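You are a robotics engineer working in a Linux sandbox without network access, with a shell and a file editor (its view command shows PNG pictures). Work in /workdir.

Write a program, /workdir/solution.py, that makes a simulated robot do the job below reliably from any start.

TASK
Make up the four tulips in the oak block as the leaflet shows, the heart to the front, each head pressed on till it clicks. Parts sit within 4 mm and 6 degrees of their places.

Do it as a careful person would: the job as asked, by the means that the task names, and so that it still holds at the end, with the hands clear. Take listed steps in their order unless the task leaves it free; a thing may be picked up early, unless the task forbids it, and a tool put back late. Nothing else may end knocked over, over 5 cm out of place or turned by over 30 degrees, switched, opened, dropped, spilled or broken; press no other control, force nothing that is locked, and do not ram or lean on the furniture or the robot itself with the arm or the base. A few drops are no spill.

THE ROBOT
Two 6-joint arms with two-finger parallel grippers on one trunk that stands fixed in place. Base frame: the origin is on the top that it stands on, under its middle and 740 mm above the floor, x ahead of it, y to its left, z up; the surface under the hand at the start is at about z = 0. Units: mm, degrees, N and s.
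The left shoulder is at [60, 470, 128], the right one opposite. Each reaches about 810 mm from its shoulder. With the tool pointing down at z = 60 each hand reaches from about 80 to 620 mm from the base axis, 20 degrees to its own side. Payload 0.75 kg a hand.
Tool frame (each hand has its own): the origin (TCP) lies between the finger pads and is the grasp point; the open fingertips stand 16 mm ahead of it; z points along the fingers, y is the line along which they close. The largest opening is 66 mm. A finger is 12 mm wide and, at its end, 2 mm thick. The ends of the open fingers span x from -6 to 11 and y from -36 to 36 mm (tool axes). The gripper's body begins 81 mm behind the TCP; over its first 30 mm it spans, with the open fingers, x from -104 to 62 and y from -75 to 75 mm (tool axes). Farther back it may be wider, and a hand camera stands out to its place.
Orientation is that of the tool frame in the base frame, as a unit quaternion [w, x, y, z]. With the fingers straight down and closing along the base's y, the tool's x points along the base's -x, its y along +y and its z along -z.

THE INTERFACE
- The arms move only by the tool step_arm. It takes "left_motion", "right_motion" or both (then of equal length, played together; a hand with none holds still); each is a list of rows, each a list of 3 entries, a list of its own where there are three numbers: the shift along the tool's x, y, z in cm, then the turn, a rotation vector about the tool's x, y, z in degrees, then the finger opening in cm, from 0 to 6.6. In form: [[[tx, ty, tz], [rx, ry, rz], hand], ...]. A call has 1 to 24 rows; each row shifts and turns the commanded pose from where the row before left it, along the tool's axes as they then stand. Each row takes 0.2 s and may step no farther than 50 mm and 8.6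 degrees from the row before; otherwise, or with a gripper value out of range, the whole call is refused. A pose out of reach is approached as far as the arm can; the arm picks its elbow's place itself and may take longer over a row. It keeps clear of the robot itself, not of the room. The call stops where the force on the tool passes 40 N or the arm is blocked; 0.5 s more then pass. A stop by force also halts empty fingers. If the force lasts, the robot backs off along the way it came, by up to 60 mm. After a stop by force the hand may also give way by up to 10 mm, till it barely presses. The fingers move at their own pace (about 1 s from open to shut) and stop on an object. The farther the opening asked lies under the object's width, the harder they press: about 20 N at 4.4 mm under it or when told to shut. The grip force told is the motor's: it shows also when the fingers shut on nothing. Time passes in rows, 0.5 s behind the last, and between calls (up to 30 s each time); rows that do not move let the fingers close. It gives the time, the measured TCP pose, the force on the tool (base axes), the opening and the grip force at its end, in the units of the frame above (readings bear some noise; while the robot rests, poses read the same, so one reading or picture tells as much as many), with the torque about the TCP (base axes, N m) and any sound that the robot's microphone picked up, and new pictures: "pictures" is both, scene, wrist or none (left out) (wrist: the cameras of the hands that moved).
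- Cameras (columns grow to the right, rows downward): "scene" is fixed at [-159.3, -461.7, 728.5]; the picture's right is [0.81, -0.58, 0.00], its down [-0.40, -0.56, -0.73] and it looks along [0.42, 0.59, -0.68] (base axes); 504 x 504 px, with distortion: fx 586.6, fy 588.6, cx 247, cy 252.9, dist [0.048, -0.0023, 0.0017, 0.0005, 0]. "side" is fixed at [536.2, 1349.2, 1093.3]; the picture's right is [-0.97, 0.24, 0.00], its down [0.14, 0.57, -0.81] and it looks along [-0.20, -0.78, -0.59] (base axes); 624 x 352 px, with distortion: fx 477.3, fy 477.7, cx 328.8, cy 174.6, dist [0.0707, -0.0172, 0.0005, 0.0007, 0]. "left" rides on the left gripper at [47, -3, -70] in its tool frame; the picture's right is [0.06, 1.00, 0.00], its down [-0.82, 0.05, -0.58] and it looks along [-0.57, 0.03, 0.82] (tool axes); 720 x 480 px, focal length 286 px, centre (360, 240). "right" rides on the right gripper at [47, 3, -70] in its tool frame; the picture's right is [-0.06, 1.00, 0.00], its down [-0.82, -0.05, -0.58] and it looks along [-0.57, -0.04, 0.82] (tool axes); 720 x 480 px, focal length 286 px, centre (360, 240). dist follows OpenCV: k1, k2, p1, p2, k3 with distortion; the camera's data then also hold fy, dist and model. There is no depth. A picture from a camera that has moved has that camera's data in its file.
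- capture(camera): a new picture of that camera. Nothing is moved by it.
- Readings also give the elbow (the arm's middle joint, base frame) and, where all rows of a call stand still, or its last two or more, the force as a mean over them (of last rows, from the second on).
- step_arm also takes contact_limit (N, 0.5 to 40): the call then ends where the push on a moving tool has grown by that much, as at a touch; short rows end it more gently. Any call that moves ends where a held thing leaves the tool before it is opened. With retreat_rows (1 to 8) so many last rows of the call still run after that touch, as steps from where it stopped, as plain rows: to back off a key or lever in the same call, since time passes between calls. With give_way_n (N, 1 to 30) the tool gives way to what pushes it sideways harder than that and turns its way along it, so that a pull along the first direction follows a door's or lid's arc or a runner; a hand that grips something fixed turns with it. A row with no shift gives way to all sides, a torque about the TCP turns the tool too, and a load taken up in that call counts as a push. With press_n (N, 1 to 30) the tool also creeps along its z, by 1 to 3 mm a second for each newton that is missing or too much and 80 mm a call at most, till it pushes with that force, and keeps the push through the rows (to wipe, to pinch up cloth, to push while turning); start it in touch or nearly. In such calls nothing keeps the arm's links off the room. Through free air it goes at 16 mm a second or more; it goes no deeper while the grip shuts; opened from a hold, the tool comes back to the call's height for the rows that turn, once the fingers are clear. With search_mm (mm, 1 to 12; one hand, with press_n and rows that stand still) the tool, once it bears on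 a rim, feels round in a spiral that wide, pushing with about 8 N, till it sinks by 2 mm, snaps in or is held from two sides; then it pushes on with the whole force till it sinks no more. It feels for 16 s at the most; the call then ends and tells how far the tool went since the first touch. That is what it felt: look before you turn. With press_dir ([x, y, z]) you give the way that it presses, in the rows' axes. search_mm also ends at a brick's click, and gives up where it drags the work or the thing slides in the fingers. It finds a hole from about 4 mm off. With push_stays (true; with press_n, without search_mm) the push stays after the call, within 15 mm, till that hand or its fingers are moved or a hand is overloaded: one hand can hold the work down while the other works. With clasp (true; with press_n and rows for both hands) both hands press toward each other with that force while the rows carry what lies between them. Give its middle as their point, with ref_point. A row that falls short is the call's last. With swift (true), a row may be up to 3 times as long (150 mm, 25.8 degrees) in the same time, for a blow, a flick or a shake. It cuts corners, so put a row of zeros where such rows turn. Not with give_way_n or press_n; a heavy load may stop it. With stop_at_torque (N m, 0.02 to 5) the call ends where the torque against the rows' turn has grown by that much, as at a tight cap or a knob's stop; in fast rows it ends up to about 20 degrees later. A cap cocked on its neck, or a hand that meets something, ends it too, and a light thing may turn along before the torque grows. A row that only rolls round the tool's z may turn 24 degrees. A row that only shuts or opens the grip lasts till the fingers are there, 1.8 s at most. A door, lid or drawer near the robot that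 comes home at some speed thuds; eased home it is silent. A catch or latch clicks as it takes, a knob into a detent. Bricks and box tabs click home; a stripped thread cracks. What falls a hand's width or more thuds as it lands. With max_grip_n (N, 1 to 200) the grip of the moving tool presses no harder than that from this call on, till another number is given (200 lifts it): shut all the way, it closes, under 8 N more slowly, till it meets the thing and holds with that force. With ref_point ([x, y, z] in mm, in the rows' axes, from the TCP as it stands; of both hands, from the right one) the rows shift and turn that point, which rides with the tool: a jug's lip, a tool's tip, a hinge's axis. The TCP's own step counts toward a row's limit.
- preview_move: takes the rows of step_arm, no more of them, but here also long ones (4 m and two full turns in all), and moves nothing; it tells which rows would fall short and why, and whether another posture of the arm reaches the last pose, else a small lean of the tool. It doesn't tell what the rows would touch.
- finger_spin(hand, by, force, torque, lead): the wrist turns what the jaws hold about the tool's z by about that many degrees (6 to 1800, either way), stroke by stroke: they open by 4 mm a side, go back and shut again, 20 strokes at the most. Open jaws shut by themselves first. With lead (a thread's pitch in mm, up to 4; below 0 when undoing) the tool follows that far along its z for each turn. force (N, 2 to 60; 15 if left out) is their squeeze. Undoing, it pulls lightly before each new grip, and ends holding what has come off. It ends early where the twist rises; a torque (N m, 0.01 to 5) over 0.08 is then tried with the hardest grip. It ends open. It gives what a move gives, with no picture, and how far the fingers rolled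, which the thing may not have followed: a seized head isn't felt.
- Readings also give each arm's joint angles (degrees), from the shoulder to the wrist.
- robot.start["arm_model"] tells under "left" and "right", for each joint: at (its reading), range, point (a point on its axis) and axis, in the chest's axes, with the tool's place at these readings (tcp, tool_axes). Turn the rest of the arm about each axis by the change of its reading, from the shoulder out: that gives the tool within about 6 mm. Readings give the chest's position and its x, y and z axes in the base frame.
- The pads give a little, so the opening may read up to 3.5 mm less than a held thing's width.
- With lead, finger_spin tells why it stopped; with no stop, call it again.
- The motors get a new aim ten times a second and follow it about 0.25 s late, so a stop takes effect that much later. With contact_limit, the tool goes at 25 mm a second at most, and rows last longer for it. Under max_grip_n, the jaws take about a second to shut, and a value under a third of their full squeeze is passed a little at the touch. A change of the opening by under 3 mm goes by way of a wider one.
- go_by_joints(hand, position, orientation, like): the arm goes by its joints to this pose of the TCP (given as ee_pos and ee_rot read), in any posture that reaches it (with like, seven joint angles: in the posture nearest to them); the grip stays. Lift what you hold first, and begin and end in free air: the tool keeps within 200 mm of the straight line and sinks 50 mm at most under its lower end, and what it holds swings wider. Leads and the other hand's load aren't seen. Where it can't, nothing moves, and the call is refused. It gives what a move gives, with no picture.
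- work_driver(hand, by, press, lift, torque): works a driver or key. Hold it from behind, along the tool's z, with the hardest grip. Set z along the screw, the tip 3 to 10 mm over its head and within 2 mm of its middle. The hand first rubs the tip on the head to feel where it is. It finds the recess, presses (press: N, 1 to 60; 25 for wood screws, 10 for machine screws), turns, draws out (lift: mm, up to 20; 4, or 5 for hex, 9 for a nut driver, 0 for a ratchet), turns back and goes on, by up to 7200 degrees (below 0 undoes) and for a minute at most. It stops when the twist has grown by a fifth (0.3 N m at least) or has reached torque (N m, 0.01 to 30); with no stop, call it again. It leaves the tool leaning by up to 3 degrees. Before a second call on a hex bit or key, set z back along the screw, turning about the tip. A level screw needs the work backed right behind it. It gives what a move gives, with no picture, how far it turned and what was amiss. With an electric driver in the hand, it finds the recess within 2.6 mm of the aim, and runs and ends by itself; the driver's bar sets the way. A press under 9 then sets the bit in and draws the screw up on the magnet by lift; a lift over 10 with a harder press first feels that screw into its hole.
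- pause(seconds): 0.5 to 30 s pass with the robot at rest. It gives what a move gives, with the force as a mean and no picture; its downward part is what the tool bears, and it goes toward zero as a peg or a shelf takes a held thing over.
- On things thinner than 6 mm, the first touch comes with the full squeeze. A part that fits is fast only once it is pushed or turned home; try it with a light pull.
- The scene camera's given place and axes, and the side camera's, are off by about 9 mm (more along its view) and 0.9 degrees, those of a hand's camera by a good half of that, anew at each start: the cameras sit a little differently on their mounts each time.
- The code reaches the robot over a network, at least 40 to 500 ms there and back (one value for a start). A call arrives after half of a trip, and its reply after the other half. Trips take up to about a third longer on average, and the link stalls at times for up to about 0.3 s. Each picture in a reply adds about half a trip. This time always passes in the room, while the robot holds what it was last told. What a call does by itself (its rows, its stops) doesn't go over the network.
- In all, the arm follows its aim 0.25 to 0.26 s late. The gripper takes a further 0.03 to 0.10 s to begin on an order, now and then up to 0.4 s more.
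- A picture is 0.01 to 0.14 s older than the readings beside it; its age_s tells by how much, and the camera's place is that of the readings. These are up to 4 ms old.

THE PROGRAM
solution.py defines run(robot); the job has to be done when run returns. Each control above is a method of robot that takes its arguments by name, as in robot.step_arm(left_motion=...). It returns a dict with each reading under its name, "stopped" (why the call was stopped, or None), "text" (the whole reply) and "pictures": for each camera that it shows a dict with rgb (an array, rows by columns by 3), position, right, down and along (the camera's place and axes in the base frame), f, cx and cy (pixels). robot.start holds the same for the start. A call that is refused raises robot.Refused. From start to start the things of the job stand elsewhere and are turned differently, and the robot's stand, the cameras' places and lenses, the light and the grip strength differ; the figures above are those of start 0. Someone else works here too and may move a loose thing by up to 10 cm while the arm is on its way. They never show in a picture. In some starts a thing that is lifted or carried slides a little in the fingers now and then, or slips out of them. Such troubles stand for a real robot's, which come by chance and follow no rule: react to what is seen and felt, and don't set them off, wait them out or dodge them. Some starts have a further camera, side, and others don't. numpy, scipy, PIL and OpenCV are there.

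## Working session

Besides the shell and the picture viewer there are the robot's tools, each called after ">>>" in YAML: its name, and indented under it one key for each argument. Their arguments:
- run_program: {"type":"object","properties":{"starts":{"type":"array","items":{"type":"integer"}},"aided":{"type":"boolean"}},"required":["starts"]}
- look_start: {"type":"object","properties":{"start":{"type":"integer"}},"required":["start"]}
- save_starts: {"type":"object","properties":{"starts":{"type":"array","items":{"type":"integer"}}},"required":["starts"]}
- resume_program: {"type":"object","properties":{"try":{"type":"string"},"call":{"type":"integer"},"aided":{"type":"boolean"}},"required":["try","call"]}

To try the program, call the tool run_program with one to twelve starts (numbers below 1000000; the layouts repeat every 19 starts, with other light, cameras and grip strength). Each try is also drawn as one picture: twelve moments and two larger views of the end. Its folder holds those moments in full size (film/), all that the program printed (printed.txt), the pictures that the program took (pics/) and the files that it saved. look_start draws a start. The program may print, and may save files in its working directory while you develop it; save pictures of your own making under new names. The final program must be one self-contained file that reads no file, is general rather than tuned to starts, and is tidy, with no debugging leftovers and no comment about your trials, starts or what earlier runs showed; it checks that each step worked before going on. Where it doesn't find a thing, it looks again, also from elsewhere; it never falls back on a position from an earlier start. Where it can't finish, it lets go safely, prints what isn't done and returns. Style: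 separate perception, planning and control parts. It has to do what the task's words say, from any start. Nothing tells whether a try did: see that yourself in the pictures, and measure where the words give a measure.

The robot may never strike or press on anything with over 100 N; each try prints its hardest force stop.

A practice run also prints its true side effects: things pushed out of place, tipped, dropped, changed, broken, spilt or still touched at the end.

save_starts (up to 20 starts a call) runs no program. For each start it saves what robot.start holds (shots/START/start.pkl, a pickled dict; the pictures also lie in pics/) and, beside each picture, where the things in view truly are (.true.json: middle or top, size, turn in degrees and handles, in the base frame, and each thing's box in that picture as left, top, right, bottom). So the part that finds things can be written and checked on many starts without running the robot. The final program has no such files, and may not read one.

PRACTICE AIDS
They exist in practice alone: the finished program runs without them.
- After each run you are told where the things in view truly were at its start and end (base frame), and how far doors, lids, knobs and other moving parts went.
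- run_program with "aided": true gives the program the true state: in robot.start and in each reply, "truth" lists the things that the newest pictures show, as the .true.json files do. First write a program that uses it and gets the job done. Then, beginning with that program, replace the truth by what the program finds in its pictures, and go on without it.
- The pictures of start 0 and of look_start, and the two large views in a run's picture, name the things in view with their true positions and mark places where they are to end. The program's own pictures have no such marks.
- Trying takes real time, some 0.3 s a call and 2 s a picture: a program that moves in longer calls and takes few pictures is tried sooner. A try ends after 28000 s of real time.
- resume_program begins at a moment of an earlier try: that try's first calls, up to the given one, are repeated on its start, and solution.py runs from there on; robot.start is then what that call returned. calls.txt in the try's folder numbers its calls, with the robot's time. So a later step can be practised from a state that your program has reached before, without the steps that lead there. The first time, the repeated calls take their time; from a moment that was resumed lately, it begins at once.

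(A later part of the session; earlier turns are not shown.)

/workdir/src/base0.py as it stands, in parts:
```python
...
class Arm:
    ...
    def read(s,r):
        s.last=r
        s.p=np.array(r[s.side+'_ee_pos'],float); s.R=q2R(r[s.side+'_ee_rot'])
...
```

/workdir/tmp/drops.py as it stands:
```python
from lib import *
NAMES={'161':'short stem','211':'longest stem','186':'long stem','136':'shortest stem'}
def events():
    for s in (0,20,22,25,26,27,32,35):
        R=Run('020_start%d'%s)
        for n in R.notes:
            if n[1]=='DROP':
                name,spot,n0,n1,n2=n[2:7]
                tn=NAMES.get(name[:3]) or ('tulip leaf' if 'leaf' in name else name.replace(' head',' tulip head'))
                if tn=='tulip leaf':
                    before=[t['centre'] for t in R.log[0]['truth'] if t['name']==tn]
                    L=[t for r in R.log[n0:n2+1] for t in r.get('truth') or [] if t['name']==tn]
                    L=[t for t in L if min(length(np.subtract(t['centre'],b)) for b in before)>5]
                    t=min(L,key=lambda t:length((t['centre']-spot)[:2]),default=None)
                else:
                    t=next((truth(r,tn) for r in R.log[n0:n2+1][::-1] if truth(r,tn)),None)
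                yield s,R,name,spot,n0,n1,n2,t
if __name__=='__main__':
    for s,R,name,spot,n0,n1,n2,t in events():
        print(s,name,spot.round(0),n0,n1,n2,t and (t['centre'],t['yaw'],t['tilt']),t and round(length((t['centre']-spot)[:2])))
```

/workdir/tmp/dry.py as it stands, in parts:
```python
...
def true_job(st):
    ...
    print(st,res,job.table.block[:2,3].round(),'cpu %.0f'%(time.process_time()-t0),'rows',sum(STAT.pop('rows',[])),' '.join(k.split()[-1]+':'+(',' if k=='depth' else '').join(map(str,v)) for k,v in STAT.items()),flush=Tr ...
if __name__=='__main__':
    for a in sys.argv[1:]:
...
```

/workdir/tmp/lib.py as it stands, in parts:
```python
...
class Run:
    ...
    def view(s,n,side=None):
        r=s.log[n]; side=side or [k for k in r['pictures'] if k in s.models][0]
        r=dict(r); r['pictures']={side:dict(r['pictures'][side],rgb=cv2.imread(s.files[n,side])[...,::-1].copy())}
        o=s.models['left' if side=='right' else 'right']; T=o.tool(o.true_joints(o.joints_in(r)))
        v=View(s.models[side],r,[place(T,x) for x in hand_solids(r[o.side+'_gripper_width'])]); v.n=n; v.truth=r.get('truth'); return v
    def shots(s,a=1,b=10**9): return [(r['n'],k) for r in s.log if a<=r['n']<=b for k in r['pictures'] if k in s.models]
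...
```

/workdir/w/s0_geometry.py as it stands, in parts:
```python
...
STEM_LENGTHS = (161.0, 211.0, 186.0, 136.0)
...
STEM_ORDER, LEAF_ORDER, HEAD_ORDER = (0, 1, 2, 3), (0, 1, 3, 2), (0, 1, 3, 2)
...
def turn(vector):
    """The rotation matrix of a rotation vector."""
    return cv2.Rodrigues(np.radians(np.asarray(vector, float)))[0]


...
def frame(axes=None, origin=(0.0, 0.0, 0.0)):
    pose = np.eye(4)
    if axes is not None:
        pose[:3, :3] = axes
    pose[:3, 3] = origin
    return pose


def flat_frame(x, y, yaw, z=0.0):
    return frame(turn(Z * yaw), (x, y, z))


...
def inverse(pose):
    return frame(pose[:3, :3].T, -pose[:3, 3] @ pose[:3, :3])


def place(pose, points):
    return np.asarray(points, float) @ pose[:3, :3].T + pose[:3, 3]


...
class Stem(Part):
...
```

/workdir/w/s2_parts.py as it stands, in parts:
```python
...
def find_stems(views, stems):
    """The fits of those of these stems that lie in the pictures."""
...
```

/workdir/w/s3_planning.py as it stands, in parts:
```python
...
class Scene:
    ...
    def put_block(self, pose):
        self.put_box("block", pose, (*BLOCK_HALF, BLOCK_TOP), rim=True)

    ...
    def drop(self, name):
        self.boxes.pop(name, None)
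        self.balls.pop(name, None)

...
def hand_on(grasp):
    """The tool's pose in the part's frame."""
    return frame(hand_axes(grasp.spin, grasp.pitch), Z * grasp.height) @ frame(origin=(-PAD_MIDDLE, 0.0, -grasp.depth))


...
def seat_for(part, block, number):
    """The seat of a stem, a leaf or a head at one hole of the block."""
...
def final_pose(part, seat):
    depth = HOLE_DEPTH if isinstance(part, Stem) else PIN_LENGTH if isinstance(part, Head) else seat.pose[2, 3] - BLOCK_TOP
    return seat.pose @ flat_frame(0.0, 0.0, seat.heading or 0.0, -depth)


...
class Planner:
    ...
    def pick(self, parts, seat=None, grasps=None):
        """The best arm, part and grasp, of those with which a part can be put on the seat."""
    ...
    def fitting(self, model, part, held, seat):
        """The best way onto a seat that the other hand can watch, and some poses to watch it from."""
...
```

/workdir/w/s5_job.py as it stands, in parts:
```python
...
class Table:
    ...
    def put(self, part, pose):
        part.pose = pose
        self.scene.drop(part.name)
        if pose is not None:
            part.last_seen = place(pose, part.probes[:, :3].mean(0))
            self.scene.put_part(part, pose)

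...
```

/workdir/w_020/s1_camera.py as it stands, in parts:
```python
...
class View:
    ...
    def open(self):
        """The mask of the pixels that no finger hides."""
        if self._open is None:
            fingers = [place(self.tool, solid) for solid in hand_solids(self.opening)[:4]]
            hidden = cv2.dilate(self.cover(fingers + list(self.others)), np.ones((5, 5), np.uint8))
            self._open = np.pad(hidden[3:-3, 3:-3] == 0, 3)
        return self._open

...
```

```bash
cd /workdir/tmp; cat > d7.py <<'EOF'
import sys; A=sys.argv[1:]; sys.argv=sys.argv[:1]
exec(open('dry.py').read().split("if __name__")[0])
G={}
def note(*a): G[a[0]]=a[1:]
for blk in [tuple(map(float,a.split(','))) for a in A]:
    job=true_job(5); T=job.table; T.put_block(flat_frame(*blk,-90)); P=job.hands.planner
    for nm in ['rest','rail 1','rail -1','board','pegs']+[p.name for p in T.stems+T.leaves+T.heads]: T.scene.drop(nm)
    for k,part in [(k,T.stems[k]) for k in STEM_ORDER]+[(k,T.leaves[k]) for k in LEAF_ORDER]+[(k,T.heads[k]) for k in HEAD_ORDER]:
        seat=seat_for(part,T.block,k); out=[]
        atts=[(90,0,3)] if isinstance(part,Stem) else [(98,0,20)] if isinstance(part,Head) else [(81,45,7),(115,180,13)]
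        for (tilt,spin,z),yaw in itertools.product(atts,(0,90,180,270)):
            pose=flat_frame(200,0,yaw,z)@frame(turn(Y*tilt)@turn(Z*spin)); pose[:2,3]-=pose[:2,:3]@part.probes[:,:3].mean(0); T.put(part,pose)
            try:
                m,_,g=P.pick([part],seat); T.scene.drop(part.name); r='%s%d'%(m.side[0],g.pitch)
                try: w,_=P.fitting(m,part,inverse(hand_on(g)),seat); r+='/%.0f'%w.cost
                except NoRoom: r+='/NOFIT'
            except NoRoom: r='NONE'
            out.append(r)
        print(blk,part.name,*out,flush=True); T.put(part,final_pose(part,seat))
EOF
python3 d7.py 352,5 > a.txt & python3 d7.py 330,35 > b.txt; wait; cat a.txt b.txt; cat > d8.py <<'EOF'
from drops import *
for s,R,name,spot,n0,n1,n2,t in events():
    if 'stem' in name and t:
        out=[]
        for a,b in ((n0,n1),(n1+1,n2)):
            V=[R.view(*x) for x in R.shots(a,b)]; st=[Stem(x) for x in STEM_LENGTHS]; F=find_stems(V,st); p=st[STEM_LENGTHS.index(float(name[:3]))]
            out.append((len(V),p in F and ('%.2f'%F[p].support,(place(F[p].pose,Z*p.size/2)-t['centre']).round())))
        print(s,name,t['tilt'],out)
EOF
python3 d8.py
```

```text
(352.0, 5.0) 161 mm stem l66/0 l66/0 l66/0 r66/0
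(352.0, 5.0) 211 mm stem l66/0 l66/0 l66/0 r66/0
(352.0, 5.0) 186 mm stem l66/0 l66/0 r66/0 r66/0
(352.0, 5.0) 136 mm stem l66/0 l66/0 l66/0 r66/0
(352.0, 5.0) leaf 1 l58/0 l58/0 l58/0 l58/0 NONE l73/0 NONE r73/3
(352.0, 5.0) leaf 2 l58/2 r58/2 r58/2 l58/2 NONE l73/0 NONE r73/2
(352.0, 5.0) leaf 4 l58/1 r58/1 r58/1 l58/1 NONE l73/5 NONE r73/0
(352.0, 5.0) leaf 3 l58/3 r58/3 r58/3 l58/3 NONE l73/3 NONE r73/0
(352.0, 5.0) pink head NONE l70/0 NONE r70/0
(352.0, 5.0) white head NONE l70/0 NONE r70/0
(352.0, 5.0) red head NONE l70/0 NONE r70/0
(352.0, 5.0) yellow head NONE l70/1 NONE r70/0
(330.0, 35.0) 161 mm stem l66/0 l66/0 l66/0 l66/0
(330.0, 35.0) 211 mm stem l66/0 l66/0 l66/0 r66/0
(330.0, 35.0) 186 mm stem l66/0 l66/0 l66/0 l66/0
(330.0, 35.0) 136 mm stem NONE l66/0 l66/0 r66/0
(330.0, 35.0) leaf 1 l73/0 l58/0 l58/0 l58/0 NONE l73/0 NONE r73/5
(330.0, 35.0) leaf 2 r66/2 r58/2 r58/2 l58/2 NONE l73/0 NONE r73/3
(330.0, 35.0) leaf 4 r73/2 r58/1 r58/1 l58/1 NONE l73/4 NONE r73/0
(330.0, 35.0) leaf 3 r66/3 r58/3 r58/3 l58/3 NONE l73/3 NONE r73/0
(330.0, 35.0) pink head NONE l70/0 NONE r70/0
(330.0, 35.0) white head NONE l70/0 NONE r70/0
(330.0, 35.0) red head NONE l70/0 NONE r70/0
(330.0, 35.0) yellow head NONE l70/1 NONE r70/0
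0 211 mm stem 100 [(3, ('0.73', array([ 1., -0.,  1.]))), (3, ('0.71', array([1., 0., 1.])))]
0 136 mm stem 90 [(3, ('0.84', array([1., 0., 0.]))), (3, ('0.91', array([ 1., -0.,  0.])))]
20 211 mm stem 90 [(3, ('0.89', array([11., -3.,  0.]))), (3, ('0.92', array([10., -3.,  0.])))]
20 186 mm stem 90 [(3, ('0.78', array([11., -4., -0.]))), (3, ('0.74', array([11., -4., -0.])))]
22 211 mm stem 90 [(3, ('0.75', array([-3.,  2., -0.]))), (3, ('0.83', array([-3.,  2.,  0.])))]
22 186 mm stem 90 [(3, ('0.70', array([-2.,  2., -1.]))), (3, ('0.65', array([-3.,  2.,  0.])))]
25 211 mm stem 87 [(3, ('0.75', array([-3.,  5.,  2.]))), (3, False)]
25 186 mm stem 90 [(3, ('0.47', array([-1.,  0., -3.]))), (3, ('0.54', array([-3.,  4.,  2.])))]
26 211 mm stem 87 [(3, ('0.73', array([-0.,  3., -0.]))), (3, False)]
26 186 mm stem 91 [(3, ('0.66', array([-1.,  3.,  2.]))), (3, ('0.74', array([-1.,  3.,  1.])))]
27 161 mm stem 90 [(3, ('0.83', array([-6., -0.,  3.]))), (3, ('0.97', array([-6., -0.,  1.])))]
27 136 mm stem 90 [(3, ('0.96', array([-6., -1., -0.]))), (3, ('0.96', array([-6., -1., -1.])))]
32 211 mm stem 90 [(3, ('0.90', array([ 0.,  2., -0.]))), (3, ('0.84', array([1., 3., 0.])))]
32 186 mm stem 93 [(3, ('0.73', array([ 2.,  2., -1.]))), (3, ('0.66', array([ 1.,  2., -0.])))]
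35 161 mm stem 90 [(3, ('0.82', array([ 4.,  5., -3.]))), (3, ('0.82', array([ 3.,  6., -1.])))]
35 186 mm stem 90 [(3, ('0.80', array([ 3.,  5., -2.]))), (3, ('0.90', array([ 3.,  4., -2.])))]
```

```bash
cd /workdir; ls; wc -l w/*.py; cat build.sh; ls runs | tail -20
```

```text
__pycache__
build.sh
pics
runs
shots
solution.py
src
start0
tmp
tools_m.py
w
w_019
w_020
    72 w/dev.py
   366 w/s0_geometry.py
   316 w/s1_camera.py
   606 w/s2_parts.py
   621 w/s3_planning.py
   265 w/s4_control.py
   179 w/s5_job.py
   585 w/s6_job.py
    31 w/x_collect.py
    56 w/x_data.py
    16 w/x_hyst.py
    12 w/x_leaf.py
    12 w/x_stem.py
  3137 total
#!/bin/sh
# usage: build.sh [experiment file]
cd /workdir/w; cat s[0-9]*.py $1 dev.py > ../solution.py; python3 -m py_compile ../solution.py
018_start12
018_start2
018_start3
018_start5
019_start0
019_start12
019_start2
019_start5
020_start0
020_start20
020_start22
020_start23
020_start25
020_start26
020_start27
020_start28
020_start31
020_start32
020_start35
020_start5
```

```bash
cd /workdir; cat w/s3_planning.py
```

```text
# =============================================================================================
# Planning: clearances, postures and paths
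# =============================================================================================

class HandShape:
    """The hand at one opening: its solids' face planes, and points all over them."""

    def __init__(self, opening):
        solids = hand_solids(opening)
        # The body keeps a little more distance than the fingers.
        margins = [0.0] * 4 + [4.0] * len(BODY_SOLIDS)
        planes = [np.unique(ConvexHull(solid).equations.round(4), axis=0) - (0, 0, 0, margin)
                  for solid, margin in zip(solids, margins)]
        self.planes = np.vstack(planes)
        self.firsts = np.cumsum([0] + [len(p) for p in planes[:-1]])
        points = np.vstack([along(a, b, 30.0) for solid in solids for a, b in itertools.combinations(solid, 2)])
        inner = points[np.unique(np.round(points / 16), axis=0, return_index=True)[1]]
        points = np.vstack(solids + [inner])
        self.balls = balls(points, np.where(points[:, 2] < -60, 4.0, 0.0))

    def distances(self, points):
        """No more than the distances of points in the tool frame from the hand."""
        return np.maximum.reduceat(points @ self.planes[:, :3].T + self.planes[:, 3], self.firsts, 1).min(1)


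@functools.cache
def hand_shape(opening):
    return HandShape(opening)


def link_balls(model, joints):
    _, (shoulder, _, elbow, wrist, _, _), _ = model.chain(joints)
    return np.vstack([balls(np.linspace(shoulder, elbow, 7)[2:], 48.0), balls(np.linspace(elbow, wrist, 9), 40.0)])


def arm_balls(model, joints, opening, load=NO_BALLS):
    """Balls all over an arm, with the margin that the other arm keeps."""
    hand = place_balls(model.tool(joints), np.vstack([hand_shape(round(opening)).balls, load]))
    return np.vstack([link_balls(model, joints), hand]) + (0, 0, 0, 10.0)


class Scene:
    """What the arms must keep clear of: boxes and groups of balls, by name."""

    def __init__(self):
        self.boxes, self.balls = {}, {}
        self.balls["trunk"] = np.vstack([balls(along((0, 0, 20), (0, 0, 70), 25), 68.0),
                                         balls(along((0, 0, 100), (0, 0, 700), 30), 40.0)])
        self.put_box("table", frame(origin=(300, 0, -50)), (1000, 1000, 50))
        for side in (1, -1):
            self.put_box(f"base {side}", frame(origin=(40, 470 * side, 0)), (105, 100, 70))

    def put_box(self, name, pose, half, rim=False):
        self.boxes[name] = pose, np.array(half, float)
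        if rim:
            corners = rectangle(*half)
            self.balls[name] = balls(place(pose, np.vstack([corners, rim_of(corners, 10.0)[0]])), 0.0)

    def put_block(self, pose):
        self.put_box("block", pose, (*BLOCK_HALF, BLOCK_TOP), rim=True)

    def put_part(self, part, pose):
        self.balls[part.name] = place_balls(pose, part.bulk)

    def drop(self, name):
        self.boxes.pop(name, None)
        self.balls.pop(name, None)

    def obstacles(self, ignore=(), extra=NO_BALLS):
        boxes = [box for name, box in self.boxes.items() if name not in ignore]
        groups = [group for name, group in self.balls.items() if name not in ignore]
        return Obstacles(boxes, np.vstack(groups + [extra]))


class Obstacles:
    def __init__(self, boxes, some_balls):
        self.balls = some_balls
        into = np.array([inverse(pose)[:3] for pose, _ in boxes]).reshape(-1, 4)
        self.axes, self.origins = into[:, :3].T, into[:, 3]
        self.halves = np.array([half for _, half in boxes]).ravel()

    def from_boxes(self, some):
        beyond = (np.abs(some[:, :3] @ self.axes + self.origins) - self.halves).reshape(len(some), -1, 3)
        outside = np.maximum(beyond, 0.0)
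        distances = np.sqrt(np.einsum("ijk,ijk->ij", outside, outside)) + np.minimum(beyond.max(-1), 0.0)
        return distances.min(1, initial=1e3) - some[:, 3]

    def from_balls(self, some):
        a, b = some[:, :3], self.balls[:, :3]
        squares = (a * a).sum(1)[:, None] + (b * b).sum(1) - 2 * a @ b.T
        return (np.sqrt(np.maximum(squares, 0.0)) - self.balls[:, 3]).min(1, initial=1e3) - some[:, 3]

    def gaps(self, some):
        """How far each of these balls is from the nearest obstacle."""
        return np.minimum(self.from_boxes(some), self.from_balls(some))


class Space:
    """The room that one arm has, with its hand at one opening and with what it carries."""

    LEVERS = np.radians([650.0, 650.0, 500.0, 230.0, 260.0, 130.0])

    def __init__(self, model, obstacles, opening, load=NO_BALLS):
        self.model, self.obstacles, self.load = model, obstacles, load
        self.hand = hand_shape(round(opening))

    def clearance(self, joints):
        tool, obstacles = self.model.tool(joints), self.obstacles
        hand = (self.hand.distances(place(inverse(tool), obstacles.balls[:, :3])) - obstacles.balls[:, 3]).min()
        links, load = link_balls(self.model, joints), place_balls(tool, self.load)
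        least = min(hand, obstacles.from_boxes(place_balls(tool, self.hand.balls)).min(),
                    obstacles.gaps(np.vstack([links, load])).min())
        return min(least, Obstacles([], links[:9]).from_balls(load).min(initial=1e3))

    def room(self, poses, needed=-1e3):
        """The least clearance along these tool poses, or the first that is less than needed."""
        path, least = [self.model.reach(pose) for pose in poses], 1e3
        if any(joints is None for joints in path):
            return -1e3
        for joints in path:
            least = min(least, self.clearance(joints))
            if least < needed:
                break
        return least

    def sweep(self, a, b, margin):
        """Steps along the straight joint path, short ones near things; None unless it keeps margin(joints)."""
        span = max(np.abs(b - a) @ self.LEVERS, 1e-6)
        steps, share, clearance = [], 0.0, self.clearance(a)
        while share < 1.0:
            share = min(1.0, share + np.clip(2.0 * clearance, 10.0, 110.0) / span)
            steps.append(a + (b - a) * share)
            clearance = self.clearance(steps[-1])
            if clearance < margin(steps[-1]):
                return None
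        return steps

    def escape(self, joints):
        """A joint path by which the hand gains room, in small steps, until it has enough or can get no more."""
        path, steps = [joints], 7.0 * unit(np.delete(box_corners(*[(-1, 0, 1)] * 3), 13, 0))
        while (room := self.clearance(path[-1])) < 20.0:
            tool = self.model.tool(path[-1])
            near = [self.model.reach(shifted(tool, step), self.model.SPARE) for step in steps]
            best = max((other for other in near if other is not None and np.abs(other - path[-1]).max() < 8),
                       key=self.clearance, default=path[-1])
            if self.clearance(best) < room + 1.5:
                break
            path.append(best)
        return path

    def route(self, start, goal):
        """A free joint path that ends in ever shorter steps."""
        first, last = self.escape(start), self.escape(goal)
        path = first + self.link(first[-1], last[-1]) + last[-2::-1]
        return path[1:-1] + [goal + (path[-2] - goal) * share for share in (0.4, 0.1, 0.0)]

    def link(self, start, goal):
        """Free steps from one posture to another, straight if they can be, else by way of random postures."""
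        ends = [(joints, min(0.8 * room, room - 1.5)) for joints in (start, goal) for room in [self.clearance(joints)]]

        def margin(joints):
            """Near its ends the path may come as close to things as the ends do."""
            return min(8.0 + 120.0 * growth, *(room + growth * (np.abs(joints - end) @ self.LEVERS) for end, room in ends))

        random, growth = np.random.default_rng(0), 0.1
        trees = [[start]], [[goal]]
        way = [start, goal] if self.sweep(start, goal, margin) else None
        for attempt in range(900):
            if way:
                break
            growth = 0.1 * 0.995 ** attempt
            share = random.choice([0.0, 0.5, 1.0, random.uniform()])
            lifted = self.model.reach(shifted(self.model.tool(start + (goal - start) * share),
                                              random.normal((-15, 0, 50), 25 + attempt / 7)))
            if lifted is None:
                continue
            via = np.clip(lifted + random.normal(0, attempt / 35, 6), self.model.LOW, self.model.HIGH)
            if self.clearance(via) < margin(via) + 5:
                continue
            joined = []
            for tree in trees:
                nearest = sorted(tree, key=lambda branch: np.abs(branch[-1] - via) @ self.LEVERS)[:2] + tree[:1]
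                branch = next((branch for branch in nearest if self.sweep(branch[-1], via, margin)), None)
                if branch:
                    tree.append(branch + [via])
                    joined.append(branch)
            if len(joined) == 2:
                way = joined[0] + [via] + joined[1][::-1]
        if not way:
            raise NoRoom(f"the {self.model.side} arm has no free path")
        return [step for a, b in zip(way, way[1:]) for step in self.sweep(a, b, lambda _: -1e3)]

    def retreat(self, tool):
        """How far the hand can be drawn straight back."""
        return max(itertools.takewhile(lambda distance: self.room([backed(tool, distance)]) > 1.0, (36.0, 48.0, 60.0)),
                   default=RETREAT)


def aim_camera(model, target, azimuth, pitch, distance, raised=12.0):
    """The tool pose from which the camera sees the target at this distance, raised over the fingers' direction."""
    axes = hand_axes(azimuth, pitch)
    sight = turn(-Y * raised) @ Z
    return frame(axes, target - axes @ (model.mount[:3, 3] + sight * distance))


def most_varied(features, count):
    """The numbers of as many rows as asked for that differ as much as they can."""
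    chosen = [int(length(features - features.mean(0)).argmax())] if len(features) else []
    while len(chosen) < min(count, len(features)):
        chosen.append(int(length(features[:, None] - features[chosen]).min(1).argmax()))
    return chosen


def easy_views(space, target, pitches, distances, raised=12.0):
    """Tool poses for pictures of a place that are free and don't twist the wrist far, with their joints."""
    poses = [aim_camera(space.model, target, *way, raised) for way in itertools.product(range(-180, 180, 20), pitches, distances)]
    reached = [(pose, space.model.reach(pose)) for pose in poses]
    return [(pose, joints) for pose, joints in reached if joints is not None and abs(joints[5]) < 125
            and abs(joints[3]) < 75 and joints[4] > 25 and space.clearance(joints) > 18]


def varied_views(space, target, count):
    """Tool poses for pictures of a place, in postures that differ as much as they can."""
    ways = easy_views(space, target, (-30, -15, 0, 15, 30, 45, 55), (200, 260))
    chosen = most_varied(np.array([joints * (1, 1, 1, 1, 1, 0.4) for _, joints in ways]).reshape(-1, 6), count)
    return [ways[k][0] for k in sorted(chosen, key=lambda k: -ways[k][1][5])]


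def overhead_views(space, target, count):
    """Tool poses for wide pictures of a place from as high above it as can be, with the hand turned differently."""
    ways = easy_views(space, target, (-15, 0, 15, 30), (270, 310, 350))
    eyes = np.array([(pose @ space.model.mount)[:3, 3] - target for pose, _ in ways]).reshape(-1, 3)
    sides = np.array([pose[:3, 1] for pose, _ in ways]).reshape(-1, 3)
    return [ways[k][0] for k in spread_out(sides, 0.4 * length(eyes[:, :2]) - eyes[:, 2], 0.6, count, 0.0)]


def survey_views(space, target, distance, count, azimuth=None):
    """Tool poses for pictures of a place from different sides; with azimuth, the hand heads roughly that way."""
    for farther in (0, 50, 110):
        ways = easy_views(space, target, (-40, -30, -15, 0, 15), [distance + farther], 16.0)
        ways = [way for way in ways if azimuth is None or abs(wrap(bearing(-way[0][:3, 0]) - azimuth)) < 42]
        if len(ways) >= 3 * count:
            break
    chosen = most_varied(np.array([(pose @ space.model.mount)[:3, 3] for pose, _ in ways]).reshape(-1, 3), count)
    return [ways[k][0] for k in sorted(chosen, key=lambda k: ways[k][1][5])]


def close_views(space, target, pitches, seen, row, count):
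    """Tool poses for close pictures of a thing on the block, from sides where nothing in seen hides it."""
    ways = []
    for pose, _ in easy_views(space, target, pitches, (150, 185)):
        eye = (pose @ space.model.mount)[:3, 3]
        own_side = backed(pose, ArmModel.HAND)[1, 3] * space.model.mirror < 40
        if own_side and abs(unit((eye - target) * (1, 1, 0)) @ row) < 0.95 and seen.gaps(balls(along(target, eye, 6.0)[3:], 5.0)).min() > 0:
            ways.append((pose, unit(eye - target) * (1.0, 1.0, 0.7)))
    return [ways[k][0] for k in most_varied(np.array([sight for _, sight in ways]).reshape(-1, 3), count)]


def sight_is_free(eye, point, obstacles, hand, tool):
    """Whether nothing but the last few millimetres round a point lies between it and a camera."""
    sight = along(point + unit(eye - point) * 9.0, eye, 4.0)
    return min(obstacles.gaps(balls(sight, 0.0)).min() - 2.0, hand.distances(place(inverse(tool), sight)).min() - 3.0) > 0


def watching_poses(space, seat, holder, tool, opening, seen, row):
    """Yields the poses, the best first, from which one hand's camera can watch the other work at a seat.

    The view should cross that of the holder's own camera, whose hand is at this tool pose. No things
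    in seen may hide the seat, and the view must not run along the row of stems.
    """
    point = seat.pose[:3, 3]
    own = bearing(point - (tool @ holder.mount)[:3, 3])
    options = []
    for azimuth, steeper, distance, raised in itertools.product(range(-180, 180, 8), (-8, 0, 10, 20), (150, 180, 215, 255), (12, 28)):
        crossing = abs(wrap(azimuth - own))
        if 35 < crossing < 145 and abs(heading(azimuth) @ row) < 0.955:
            pose = aim_camera(space.model, point, azimuth, 90 - seat.elevation - steeper - raised, distance, raised)
            joints = space.model.reach(pose)
            if joints is not None:
                cost = abs(crossing - 98) / 25 + abs(steeper - 2) / 10 + distance / 40 + max(0.0, abs(joints[3]) - 90) / 30
                options.append((cost, pose, joints))
    hand, eyes = hand_shape(round(opening)), []
    for _, pose, joints in sorted(options, key=lambda option: option[0]):
        eye = (pose @ space.model.mount)[:3, 3]
        if (all(angle_between(eye - point, other - point) > 12 for other in eyes)
                and sight_is_free(eye, point, seen, hand, tool) and space.clearance(joints) > 12):
            eyes.append(eye)
            yield pose


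# A way to hold a part: the pads meet its axis at a height, so deep in the hand's z. The fingers are
< truncated lines 294-373 >
...ted(hole, Z * rise), 18.0, rise - 2.0, bearing(block[:3, 0]) + LEAF_DIRECTIONS[number], 8.0)
    return Seat(shifted(hole, Z * rise), SOCKET_HEIGHT + 2.0, SOCKET_HEIGHT + 2.0, None, 5.0)


def final_pose(part, seat):
    depth = HOLE_DEPTH if isinstance(part, Stem) else PIN_LENGTH if isinstance(part, Head) else seat.pose[2, 3] - BLOCK_TOP
    return seat.pose @ flat_frame(0.0, 0.0, seat.heading or 0.0, -depth)


def ways_onto(space, seat, held, spacing=6):
    """Yields the ways in which the hand can put what it holds on a seat, let go and draw back."""

    def room(tool, depth, distances=(0.0, RETREAT)):
        return space.room([backed(shifted(tool, -Z * depth), distance) for distance in distances], 1.0)

    for spin in range(-180, 180, spacing):
        tool = flat_frame(*seat.pose[:2, 3], spin, seat.pose[2, 3]) @ inverse(held)
        above = space.room([shifted(tool, Z * gap) for gap in (0.0, HOVER, 2 * HOVER)], 1.0)
        if above > 1.0 and room(tool, seat.least) > 1.0:
            depths = np.linspace(seat.least, seat.most, int((seat.most - seat.least) / (1.5 * spacing)) + 2)[1:]
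            depth = max(itertools.takewhile(lambda depth: room(tool, depth) > 1.5, depths), default=seat.least)
            joints = space.model.reach(tool)
            cost = (min((seat.most - depth) / 8, 6.0) + 6.0 - min(above, room(tool, (seat.least + depth) / 2), 6.0)
                    + (room(tool, depth, (40.0, 60.0)) < 1.0) * 2.0
                    + max(0.0, abs(joints[3]) - 80) / 30 + max(0.0, 60 - joints[2]) / 4 + max(0.0, 32 - joints[4]) / 8)
            yield Way(cost + (0.0 if seat.heading is None else abs(wrap(spin - seat.heading)) / 50), tool, depth)


def collar_hand(foot, azimuth, pitch):
    """The tool pose that holds the collar of a leaf on its stem."""
    return shifted(hand_on(Grasp(9.5, pitch, azimuth, 12.0, 0.0)), foot)


def strokes_within(low, high, direction, angle):
    """The hand's first and last azimuth in each of the strokes that turn a leaf from a direction by an angle.

    Fingers that close on the collar's flats bring the leaf into line with them, so strokes begin there if they can.
    """
    strokes, (start, end) = [], (low, high) if angle > 0 else (high, low)
    while not strokes or abs(angle) > 0.1:
        flats = [azimuth for azimuth in direction + COLLAR_FLATS * np.arange(-15.5, 16.0) if low <= azimuth <= high]
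        first = max(flats, key=lambda flat: min(abs(end - flat), abs(angle)) - 0.01 * abs(flat - (low + high) / 2), default=start)
        if abs(end - first) < min(abs(angle) - 0.1, (high - low) / 4):
            first = start
        step = math.copysign(min(abs(angle), abs(end - first)), angle)
        strokes.append((first, first + step))
        direction, angle = direction + step, angle - step
    return strokes


def best_swing(space, foot, direction, angle):
    """The cost, the pitch and the strokes of the best way to turn a leaf from a direction by an angle."""
    options, azimuths = [], np.arange(-88.0, 272.0, 4.0)
    for pitch in (48.0, 54.0, 60.0, 65.0):
        free = [space.room([backed(collar_hand(foot, azimuth, pitch), distance) for distance in (0.0, RETREAT)], 2.0) > 2.0
                for azimuth in azimuths]
        for is_free, run in itertools.groupby(zip(free, azimuths), key=lambda pair: pair[0]):
            run = [azimuth for _, azimuth in run]
            if is_free and len(run) > 2:
                strokes = strokes_within(run[0], run[-1], direction, angle)
                unsure = off_flats(strokes[-1][1] - direction - angle) > 1.0
                straight = max(0.0, 50.0 - min(space.model.reach(collar_hand(foot, azimuth, pitch))[2] for azimuth in (run[0], run[-1])))
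                options.append((len(strokes) / 2 + 3.0 * unsure + 20.0 / (run[-1] - run[0]) + straight / 20, pitch, strokes))
    return min(options, default=None)


class Planner:
    """Plans how parts get to their seats, with the other arm out of the way. whim() is added to the costs."""

    def __init__(self, models, scene, block, whim=lambda: 0.0):
        self.models, self.scene, self.block, self.whim = models, scene, block, whim

    def space(self, model, opening, ignore=(), extra=NO_BALLS):
        return Space(model, self.scene.obstacles(ignore, extra), opening)

    def pick(self, parts, seat=None, grasps=None):
        """The best arm, part and grasp, of those with which a part can be put on the seat."""
        options, grasps = [], grasps or grasps_for(parts[0], -(seat and seat.heading or 0.0))
        for model, part in itertools.product(self.models, parts):
            at_seat = self.space(model, part.width + 10.0, [part.name])

            @functools.cache
            def seat_cost(height, pitch, depth):
                held = inverse(hand_on(Grasp(height, pitch, 0.0, depth, 0.0)))
                return min((way.cost / 3 for way in ways_onto(at_seat, seat._replace(heading=None), held, 12)), default=1e4)

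            far = length(model.shoulder - part.last_seen) / 150
            best = best_grasp(self.space(model, part.width + 14.0), part, [grasp._replace(cost=grasp.cost + self.whim()) for grasp in grasps],
                              max((option[0] + far for option in options), default=-1e3),
                              lambda grasp: seat_cost(grasp.height, grasp.pitch, grasp.depth) if seat else 0.0)
            if best:
                options.append((best[0] - far, model, part, best[1]))
        if not options:
            raise NoRoom(f"there is no room to grasp the {parts[0].name}")
        note("grasp", [(option[0], option[1].side, option[2].name, list(option[3])) for option in options[-1:]])
        return options[-1][1:]

    def laying(self, model, part, held):
        """The tool pose that has a held part as low as can be over a clear place on the table."""
        space, things = self.space(model, part.width + 10.0), self.scene.obstacles(["table"])
        spots = box_corners(range(170, 431, 20), range(-200, 201, 20), [15.0])
        costs = length(spots - (260.0, -60.0 * model.mirror, 15.0)) / 6 - np.minimum(things.gaps(balls(spots, 0.0)), 90.0)
        options = []
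        for k, azimuth, pitch in itertools.product(spread_out(spots, costs, 40.0, 10, 1e3), range(-180, 180, 20), range(-45, 61, 15)):
            tool = frame(hand_axes(azimuth, pitch))
            bulk, hand = place_balls(tool @ held, part.bulk), place_balls(tool, space.hand.balls)
            lift = max((bulk[:, 3] - bulk[:, 2]).max(), (hand[:, 3] - hand[:, 2]).max() + 2.5)
            shift = np.r_[spots[k, :2] - bulk[:, :2].mean(0), lift]
            gap = things.gaps(bulk + np.r_[shift, 0.0]).min()
            if gap > 8.0:
                options.append((bulk[:, 2].mean() + lift + (costs[k] - min(gap, 50.0)) / 4 + abs(pitch) / 15 + self.whim(), shifted(tool, shift)))
        for _, tool in sorted(options, key=lambda option: option[0]):
            if space.room([tool, backed(tool, RETREAT), shifted(tool, Z * 45)], 1.0) > 1.0:
                return tool
        raise NoRoom(f"there is no room to put the {part.name} down")

    def fitting(self, model, part, held, seat):
        """The best way onto a seat that the other hand can watch, and some poses to watch it from."""
        watcher, seen = next(other for other in self.models if other is not model), self.scene.obstacles(["block"])
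        for way in sorted(ways_onto(self.space(model, part.width + 10.0), seat, held), key=lambda way: way.cost + self.whim())[:12]:
            high, low = shifted(way.tool, Z * 2 * HOVER), shifted(way.tool, -Z * way.depth)
            swept = [arm_balls(model, model.reach(pose, model.SPARE), part.width + 10.0, place_balls(held, part.bulk))
                     for pose in (high, way.tool, between(way.tool, low, 0.5), low)]
            watches = watching_poses(self.space(watcher, WIDE_OPEN, extra=np.vstack(swept)), seat, model,
                                     shifted(way.tool, Z * HOVER / 2), part.width, seen, self.block[:3, 0])
            watches = list(itertools.islice(watches, 3))
            if watches:
                return way, watches
        raise NoRoom(f"there is no room to fit the {part.name}")

    def swings(self, leaf, foot, direction, angle):
        """For each arm that can turn a threaded leaf: the cost, the arm, the pitch and the strokes."""
        options = [(best_swing(self.space(model, leaf.width + 11.0, [leaf.name]), foot, direction, angle), model) for model in self.models]
        if not any(best for best, _ in options):
            raise NoRoom(f"there is no room to turn the {leaf.name}")
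        return [(best[0] + self.whim(), model, *best[1:]) for best, model in options if best]


def rehearse(models, scene, block, stems, leaves, heads):
    """For how many of the parts there would be no plan, with the block at this pose."""
    planner, done = Planner(models, copy.deepcopy(scene), block), []
    planner.scene.put_block(block)
    for number, parts in [(k, [stems[k]]) for k in STEM_ORDER] + [(k, leaves) for k in LEAF_ORDER] + [(k, [heads[k]]) for k in HEAD_ORDER]:
        parts = [part for part in parts if part.pose is not None and part not in done]
        try:
            if parts:
                seat = seat_for(parts[0], block, number)
                model, part, grasp = planner.pick(parts, seat)
                planner.scene.drop(part.name)
                planner.fitting(model, part, inverse(hand_on(grasp)), seat)
                planner.scene.put_part(part, final_pose(part, seat))
                if isinstance(part, Leaf):
                    planner.swings(part, final_pose(part, seat)[:3, 3], seat.heading, 0.0)
        except Trouble as trouble:
            note("rehearsal", block[:2, 3], len(done), str(trouble))
            break
        done.append(part if parts else None)
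    return 3 * len(HOLES) - len(done)


# The block is turned between the shut fingers of both hands. A hold tells at which end (+1 or -1 along
# the block) the left hand is, and which hand, if any, is rolled by half a turn.
Hold = namedtuple("Hold", "left_end rolled")
BLOCK_PLACE = np.array([352.0, 5.0])


def end_hand(block, hold, side, pitch, gap=0.0):
    """The tool pose at which the back of a finger bears on the top edge of one end of the block."""
    end = hold.left_end if side == "left" else -hold.left_end
    axes = hand_axes(bearing(block[:3, 0] * hold.left_end) - 90.0, pitch, 180.0 if hold.rolled == side else 0.0)
    return frame(axes, place(block, (end * (BLOCK_HALF[0] + 9.0 + gap), 0.0, BLOCK_TOP))) @ frame(origin=(-PAD_MIDDLE, 0.0, 2.0))


class BlockPlanner:
    """Searches a grid of the block's poses for a way to bring it, heart to the front, where both arms can work."""

    STEPS = np.array([12.0, 12.0, 7.5])
    HOLDS = [Hold(end, rolled) for end in (1, -1) for rolled in (None, "left", "right")]

    def __init__(self, spaces, obstacles, block):
        self.spaces, self.obstacles, self.block = spaces, obstacles, block
        # Places at which not all parts could be fitted.
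        self.shunned = []
        rim = np.vstack([rectangle(*BLOCK_HALF), rim_of(rectangle(*BLOCK_HALF), 10.0)[0]])
        self.rim = balls(np.vstack([rim + Z * 5, rim + Z * 30]), 0.0)
        self.first = 0, 0, round(wrap(bearing(block[:3, 0]) - HEART_TO_FRONT) / self.STEPS[2]) % 48
        self.gap, self.pitches = functools.cache(self.gap), functools.cache(self.pitches)
        self.least = min(6.0, self.gap(self.first) - 1.0)

    def pose(self, cell):
        return flat_frame(*(np.r_[self.block[:2, 3], HEART_TO_FRONT] + cell * self.STEPS))

    def gap(self, cell):
        return self.obstacles.gaps(place_balls(self.pose(cell), self.rim)).min()

    def pitches(self, cell, hold):
        """The least pitches at which the hands have room at the ends of the block, or None."""
        block, found = self.pose(cell), []
        if block[1, 0] * hold.left_end < -0.3:
            return None
        for space in self.spaces:
            tools = ((pitch, *(end_hand(block, hold, space.model.side, pitch, gap) for gap in (0.0, 8.0)))
                     for pitch in (0, 10, 20, 30, -12, -24, 40))
            found.append(next((pitch for pitch, on, off in tools if space.room([backed(off, 32), off, on], 2.0) > 2.0), None))
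            if found[-1] is None:
                return None
        return found

    def unfitness(self, cell):
        """How ill a cell suits the rest of the job."""
        spot = self.pose(cell)[:2, 3]
        shunned = sum(max(0.0, 1.0 - length(spot - other) / 28.0) * 140.0 for other in self.shunned)
        return length((spot - BLOCK_PLACE) * (0.7, 1.0)) + 2.0 * max(0.0, 16.0 - self.gap(cell)) + shunned

    def search(self):
        """The cells and holds from the block's pose to the best place that it can be brought to."""
        x, y = np.rint((BLOCK_PLACE - self.block[:2, 3]) / self.STEPS[:2]).astype(int)
        places = sorted(((x + i, y + j, 0) for i in range(-12, 10) for j in range(-6, 14)), key=self.unfitness)
        goal = next((cell for cell in places if self.gap(cell) > self.least and any(self.pitches(cell, hold) for hold in self.HOLDS)), places[0])

        def still_to_go(cell):
            return 1.6 * (12.0 * (abs(cell[0] - goal[0]) + abs(cell[1] - goal[1])) + 15.0 * min(cell[2], 48 - cell[2]))

        queue, done = [(0.0, 0.0, k, ((self.first, hold),)) for k, hold in enumerate(self.HOLDS)], {}
        numbers = itertools.count(len(queue))
        while queue and len(done) < 4000:
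            _, cost, _, way = heapq.heappop(queue)
            cell, hold = way[-1]
            if way[-1] in done or self.gap(cell) < self.least or not self.pitches(cell, hold):
                continue
            done[way[-1]] = way
            if cell == goal:
                break
            cost += max(0.0, 20.0 - self.gap(cell)) + max(map(abs, self.pitches(cell, hold))) / 5
            moves = [((cell[0] + i, cell[1] + j, (cell[2] + k) % 48), hold, length(np.multiply((i, j, k), (12, 12, 15))))
                     for i, j, k in itertools.product((-1, 0, 1), repeat=3)]
            for next_cell, next_hold, price in moves + [(cell, other, 120.0) for other in self.HOLDS]:
                if (next_cell, next_hold) not in done:
                    heapq.heappush(queue, (cost + price + still_to_go(next_cell), cost + price, next(numbers), way + ((next_cell, next_hold),)))
        ways = [way for (cell, _), way in done.items() if cell[2] == 0]
        if not ways:
            raise NoRoom("there is no room to turn the block")
        return min(ways, key=lambda way: self.unfitness(way[-1][0]) + len(way) / 100)

    def first_stroke(self, way):
        """The first hold of a way, and the block's poses and the hands' pitches while it lasts."""
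        hold = way[0][1]
        cells = [cell for cell, _ in itertools.takewhile(lambda step: step[1] == hold, way)]
        return hold, [(self.pose(cell), self.pitches(cell, hold)) for cell in cells]
```

```bash
cd /workdir; sed -n 290,376p w/s3_planning.py; cat tmp/d7.py
```

```text
            yield pose


# A way to hold a part: the pads meet its axis at a height, so deep in the hand's z. The fingers are
# pitched from its axis and head along spin; cost tells how little it suits the job.
Grasp = namedtuple("Grasp", "height pitch spin depth cost")


def hand_on(grasp):
    """The tool's pose in the part's frame."""
    return frame(hand_axes(grasp.spin, grasp.pitch), Z * grasp.height) @ frame(origin=(-PAD_MIDDLE, 0.0, -grasp.depth))


def off_flats(angle):
    """How far a hand that heads at this angle from a leaf is from closing on two flats of its collar."""
    return abs(angle % COLLAR_FLATS - COLLAR_FLATS / 2)


def grasps_for(part, spin_wanted=0.0):
    """Grasps with which a part may be put on its seat."""
    spins = np.arange(-180.0, 180.0, 7.5)
    if isinstance(part, Stem):
        ways = list(itertools.product((52, 56, 61), (8, 11, 13))) + list(itertools.product((56, 61, 66), [FINGER_TIPS]))
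        return [Grasp(h, p, s, d, abs(h - 34) / 12 + abs(p - 56) / 6 + abs(d - 8) / 5 + 6.0 * (d == FINGER_TIPS))
                for h, (p, d), s in itertools.product(range(20, 39, 2), ways, spins)]
    if isinstance(part, Head):
        return [Grasp(h, p, s, d, abs(h - 29) / 5 + abs(p - 42) / 12 + abs(d - 2) / 5)
                for h, p, s, d in itertools.product((26, 29, 32), (15, 25, 35, 42, 50, 60, 70, 80), spins, (2, 6, 10))]
    return [Grasp(h, p, s, d, abs(h - 9) / 4 + abs(p - 58) / 14 + abs(d - 9) / 4 + abs(wrap(s - spin_wanted)) / 120 + off_flats(s) / 25)
            for h, p, s, d in itertools.product((7, 9, 11), (20, 30, 38, 45, 51, 58, 66, 73, 80), spins, (9, 12))]


def loose_grasps_for(part):
    """Grasps of any kind, with which a part can at least be taken out of a tight place."""
    if isinstance(part, Stem):
        heights, depths = np.arange(15.0, part.shoulder - 10.0, 15.0), (11, FINGER_TIPS)
    else:
        heights, depths = ((23, 29, 35), (4, 9, 13)) if isinstance(part, Head) else ((6, 9, 12), (10, 13))
    middle = np.mean(heights)
    return [Grasp(h, p, s, d, abs(h / middle - 1.0) * 2 + d / 5)
            for h, p, s, d in itertools.product(heights, range(0, 181, 15), np.arange(-180.0, 180.0, 11.25), depths)]


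def backed(tool, distance):
    return tool @ frame(origin=-Z * distance)


def best_grasp(space, part, grasps, to_beat, later_cost):
    """The score and the grasp with the most room and the least cost, now and later; None unless it beats a score."""
    options = []
    for grasp in grasps:
        tool = part.pose @ hand_on(grasp)
        joints = space.model.reach(tool) if tool[2, 2] < -0.45 and abs(tool[2, 1]) < 0.5 else None
        if joints is not None:
            options.append((grasp.cost + 3 * abs(tool[2, 1]) + max(0.0, abs(joints[3]) - 70) / 40 + max(0.0, 52 - joints[2]) / 7, grasp, tool))
    best = None
    for cost, grasp, tool in sorted(options, key=lambda option: option[0]):
        needed = max(-1.0, to_beat + cost)
        if needed >= 4.0:
            break
        poses = [backed(tool, distance) for distance in (0, 8, 16, 26, 38, 50)] + [shifted(tool, Z * z) for z in (22, 45)]
        room = min(4.0, space.room(poses, needed))
        if room > needed:
            score = room - 2.0 * max(0.0, 1.0 - room) - cost - later_cost(grasp)
            if score > to_beat:
                to_beat, best = score, (score, grasp)
    return best


# A place for a part: the frame of the hole's mouth or the pin's tip, how far below it the part's foot must
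# get and should get, the heading that the part should have (or None), and from how high up to watch it.
Seat = namedtuple("Seat", "pose least most heading elevation")
# A way onto a seat: the tool's pose with the part's foot at the seat, and how much deeper it has room to go.
Way = namedtuple("Way", "cost tool depth")
HOVER, RETREAT = 14.0, 24.0


def seat_for(part, block, number):
    """The seat of a stem, a leaf or a head at one hole of the block."""
    hole, rise = frame(origin=place(block, HOLES[number])), STEM_LENGTHS[number] - HOLE_DEPTH
    if isinstance(part, Stem):
        return Seat(hole, 11.0, HOLE_DEPTH - 4.0, None, 38.0)
    if isinstance(part, Leaf):
        return Seat(shifted(hole, Z * rise), 18.0, rise - 2.0, bearing(block[:3, 0]) + LEAF_DIRECTIONS[number], 8.0)
    return Seat(shifted(hole, Z * rise), SOCKET_HEIGHT + 2.0, SOCKET_HEIGHT + 2.0, None, 5.0)


import sys; A=sys.argv[1:]; sys.argv=sys.argv[:1]
exec(open('dry.py').read().split("if __name__")[0])
G={}
def note(*a): G[a[0]]=a[1:]
for blk in [tuple(map(float,a.split(','))) for a in A]:
    job=true_job(5); T=job.table; T.put_block(flat_frame(*blk,-90)); P=job.hands.planner
    for nm in ['rest','rail 1','rail -1','board','pegs']+[p.name for p in T.stems+T.leaves+T.heads]: T.scene.drop(nm)
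    for k,part in [(k,T.stems[k]) for k in STEM_ORDER]+[(k,T.leaves[k]) for k in LEAF_ORDER]+[(k,T.heads[k]) for k in HEAD_ORDER]:
        seat=seat_for(part,T.block,k); out=[]
        atts=[(90,0,3)] if isinstance(part,Stem) else [(98,0,20)] if isinstance(part,Head) else [(81,45,7),(115,180,13)]
        for (tilt,spin,z),yaw in itertools.product(atts,(0,90,180,270)):
            pose=flat_frame(200,0,yaw,z)@frame(turn(Y*tilt)@turn(Z*spin)); pose[:2,3]-=pose[:2,:3]@part.probes[:,:3].mean(0); T.put(part,pose)
            try:
                m,_,g=P.pick([part],seat); T.scene.drop(part.name); r='%s%d'%(m.side[0],g.pitch)
                try: w,_=P.fitting(m,part,inverse(hand_on(g)),seat); r+='/%.0f'%w.cost
                except NoRoom: r+='/NOFIT'
            except NoRoom: r='NONE'
            out.append(r)
        print(blk,part.name,*out,flush=True); T.put(part,final_pose(part,seat))
```

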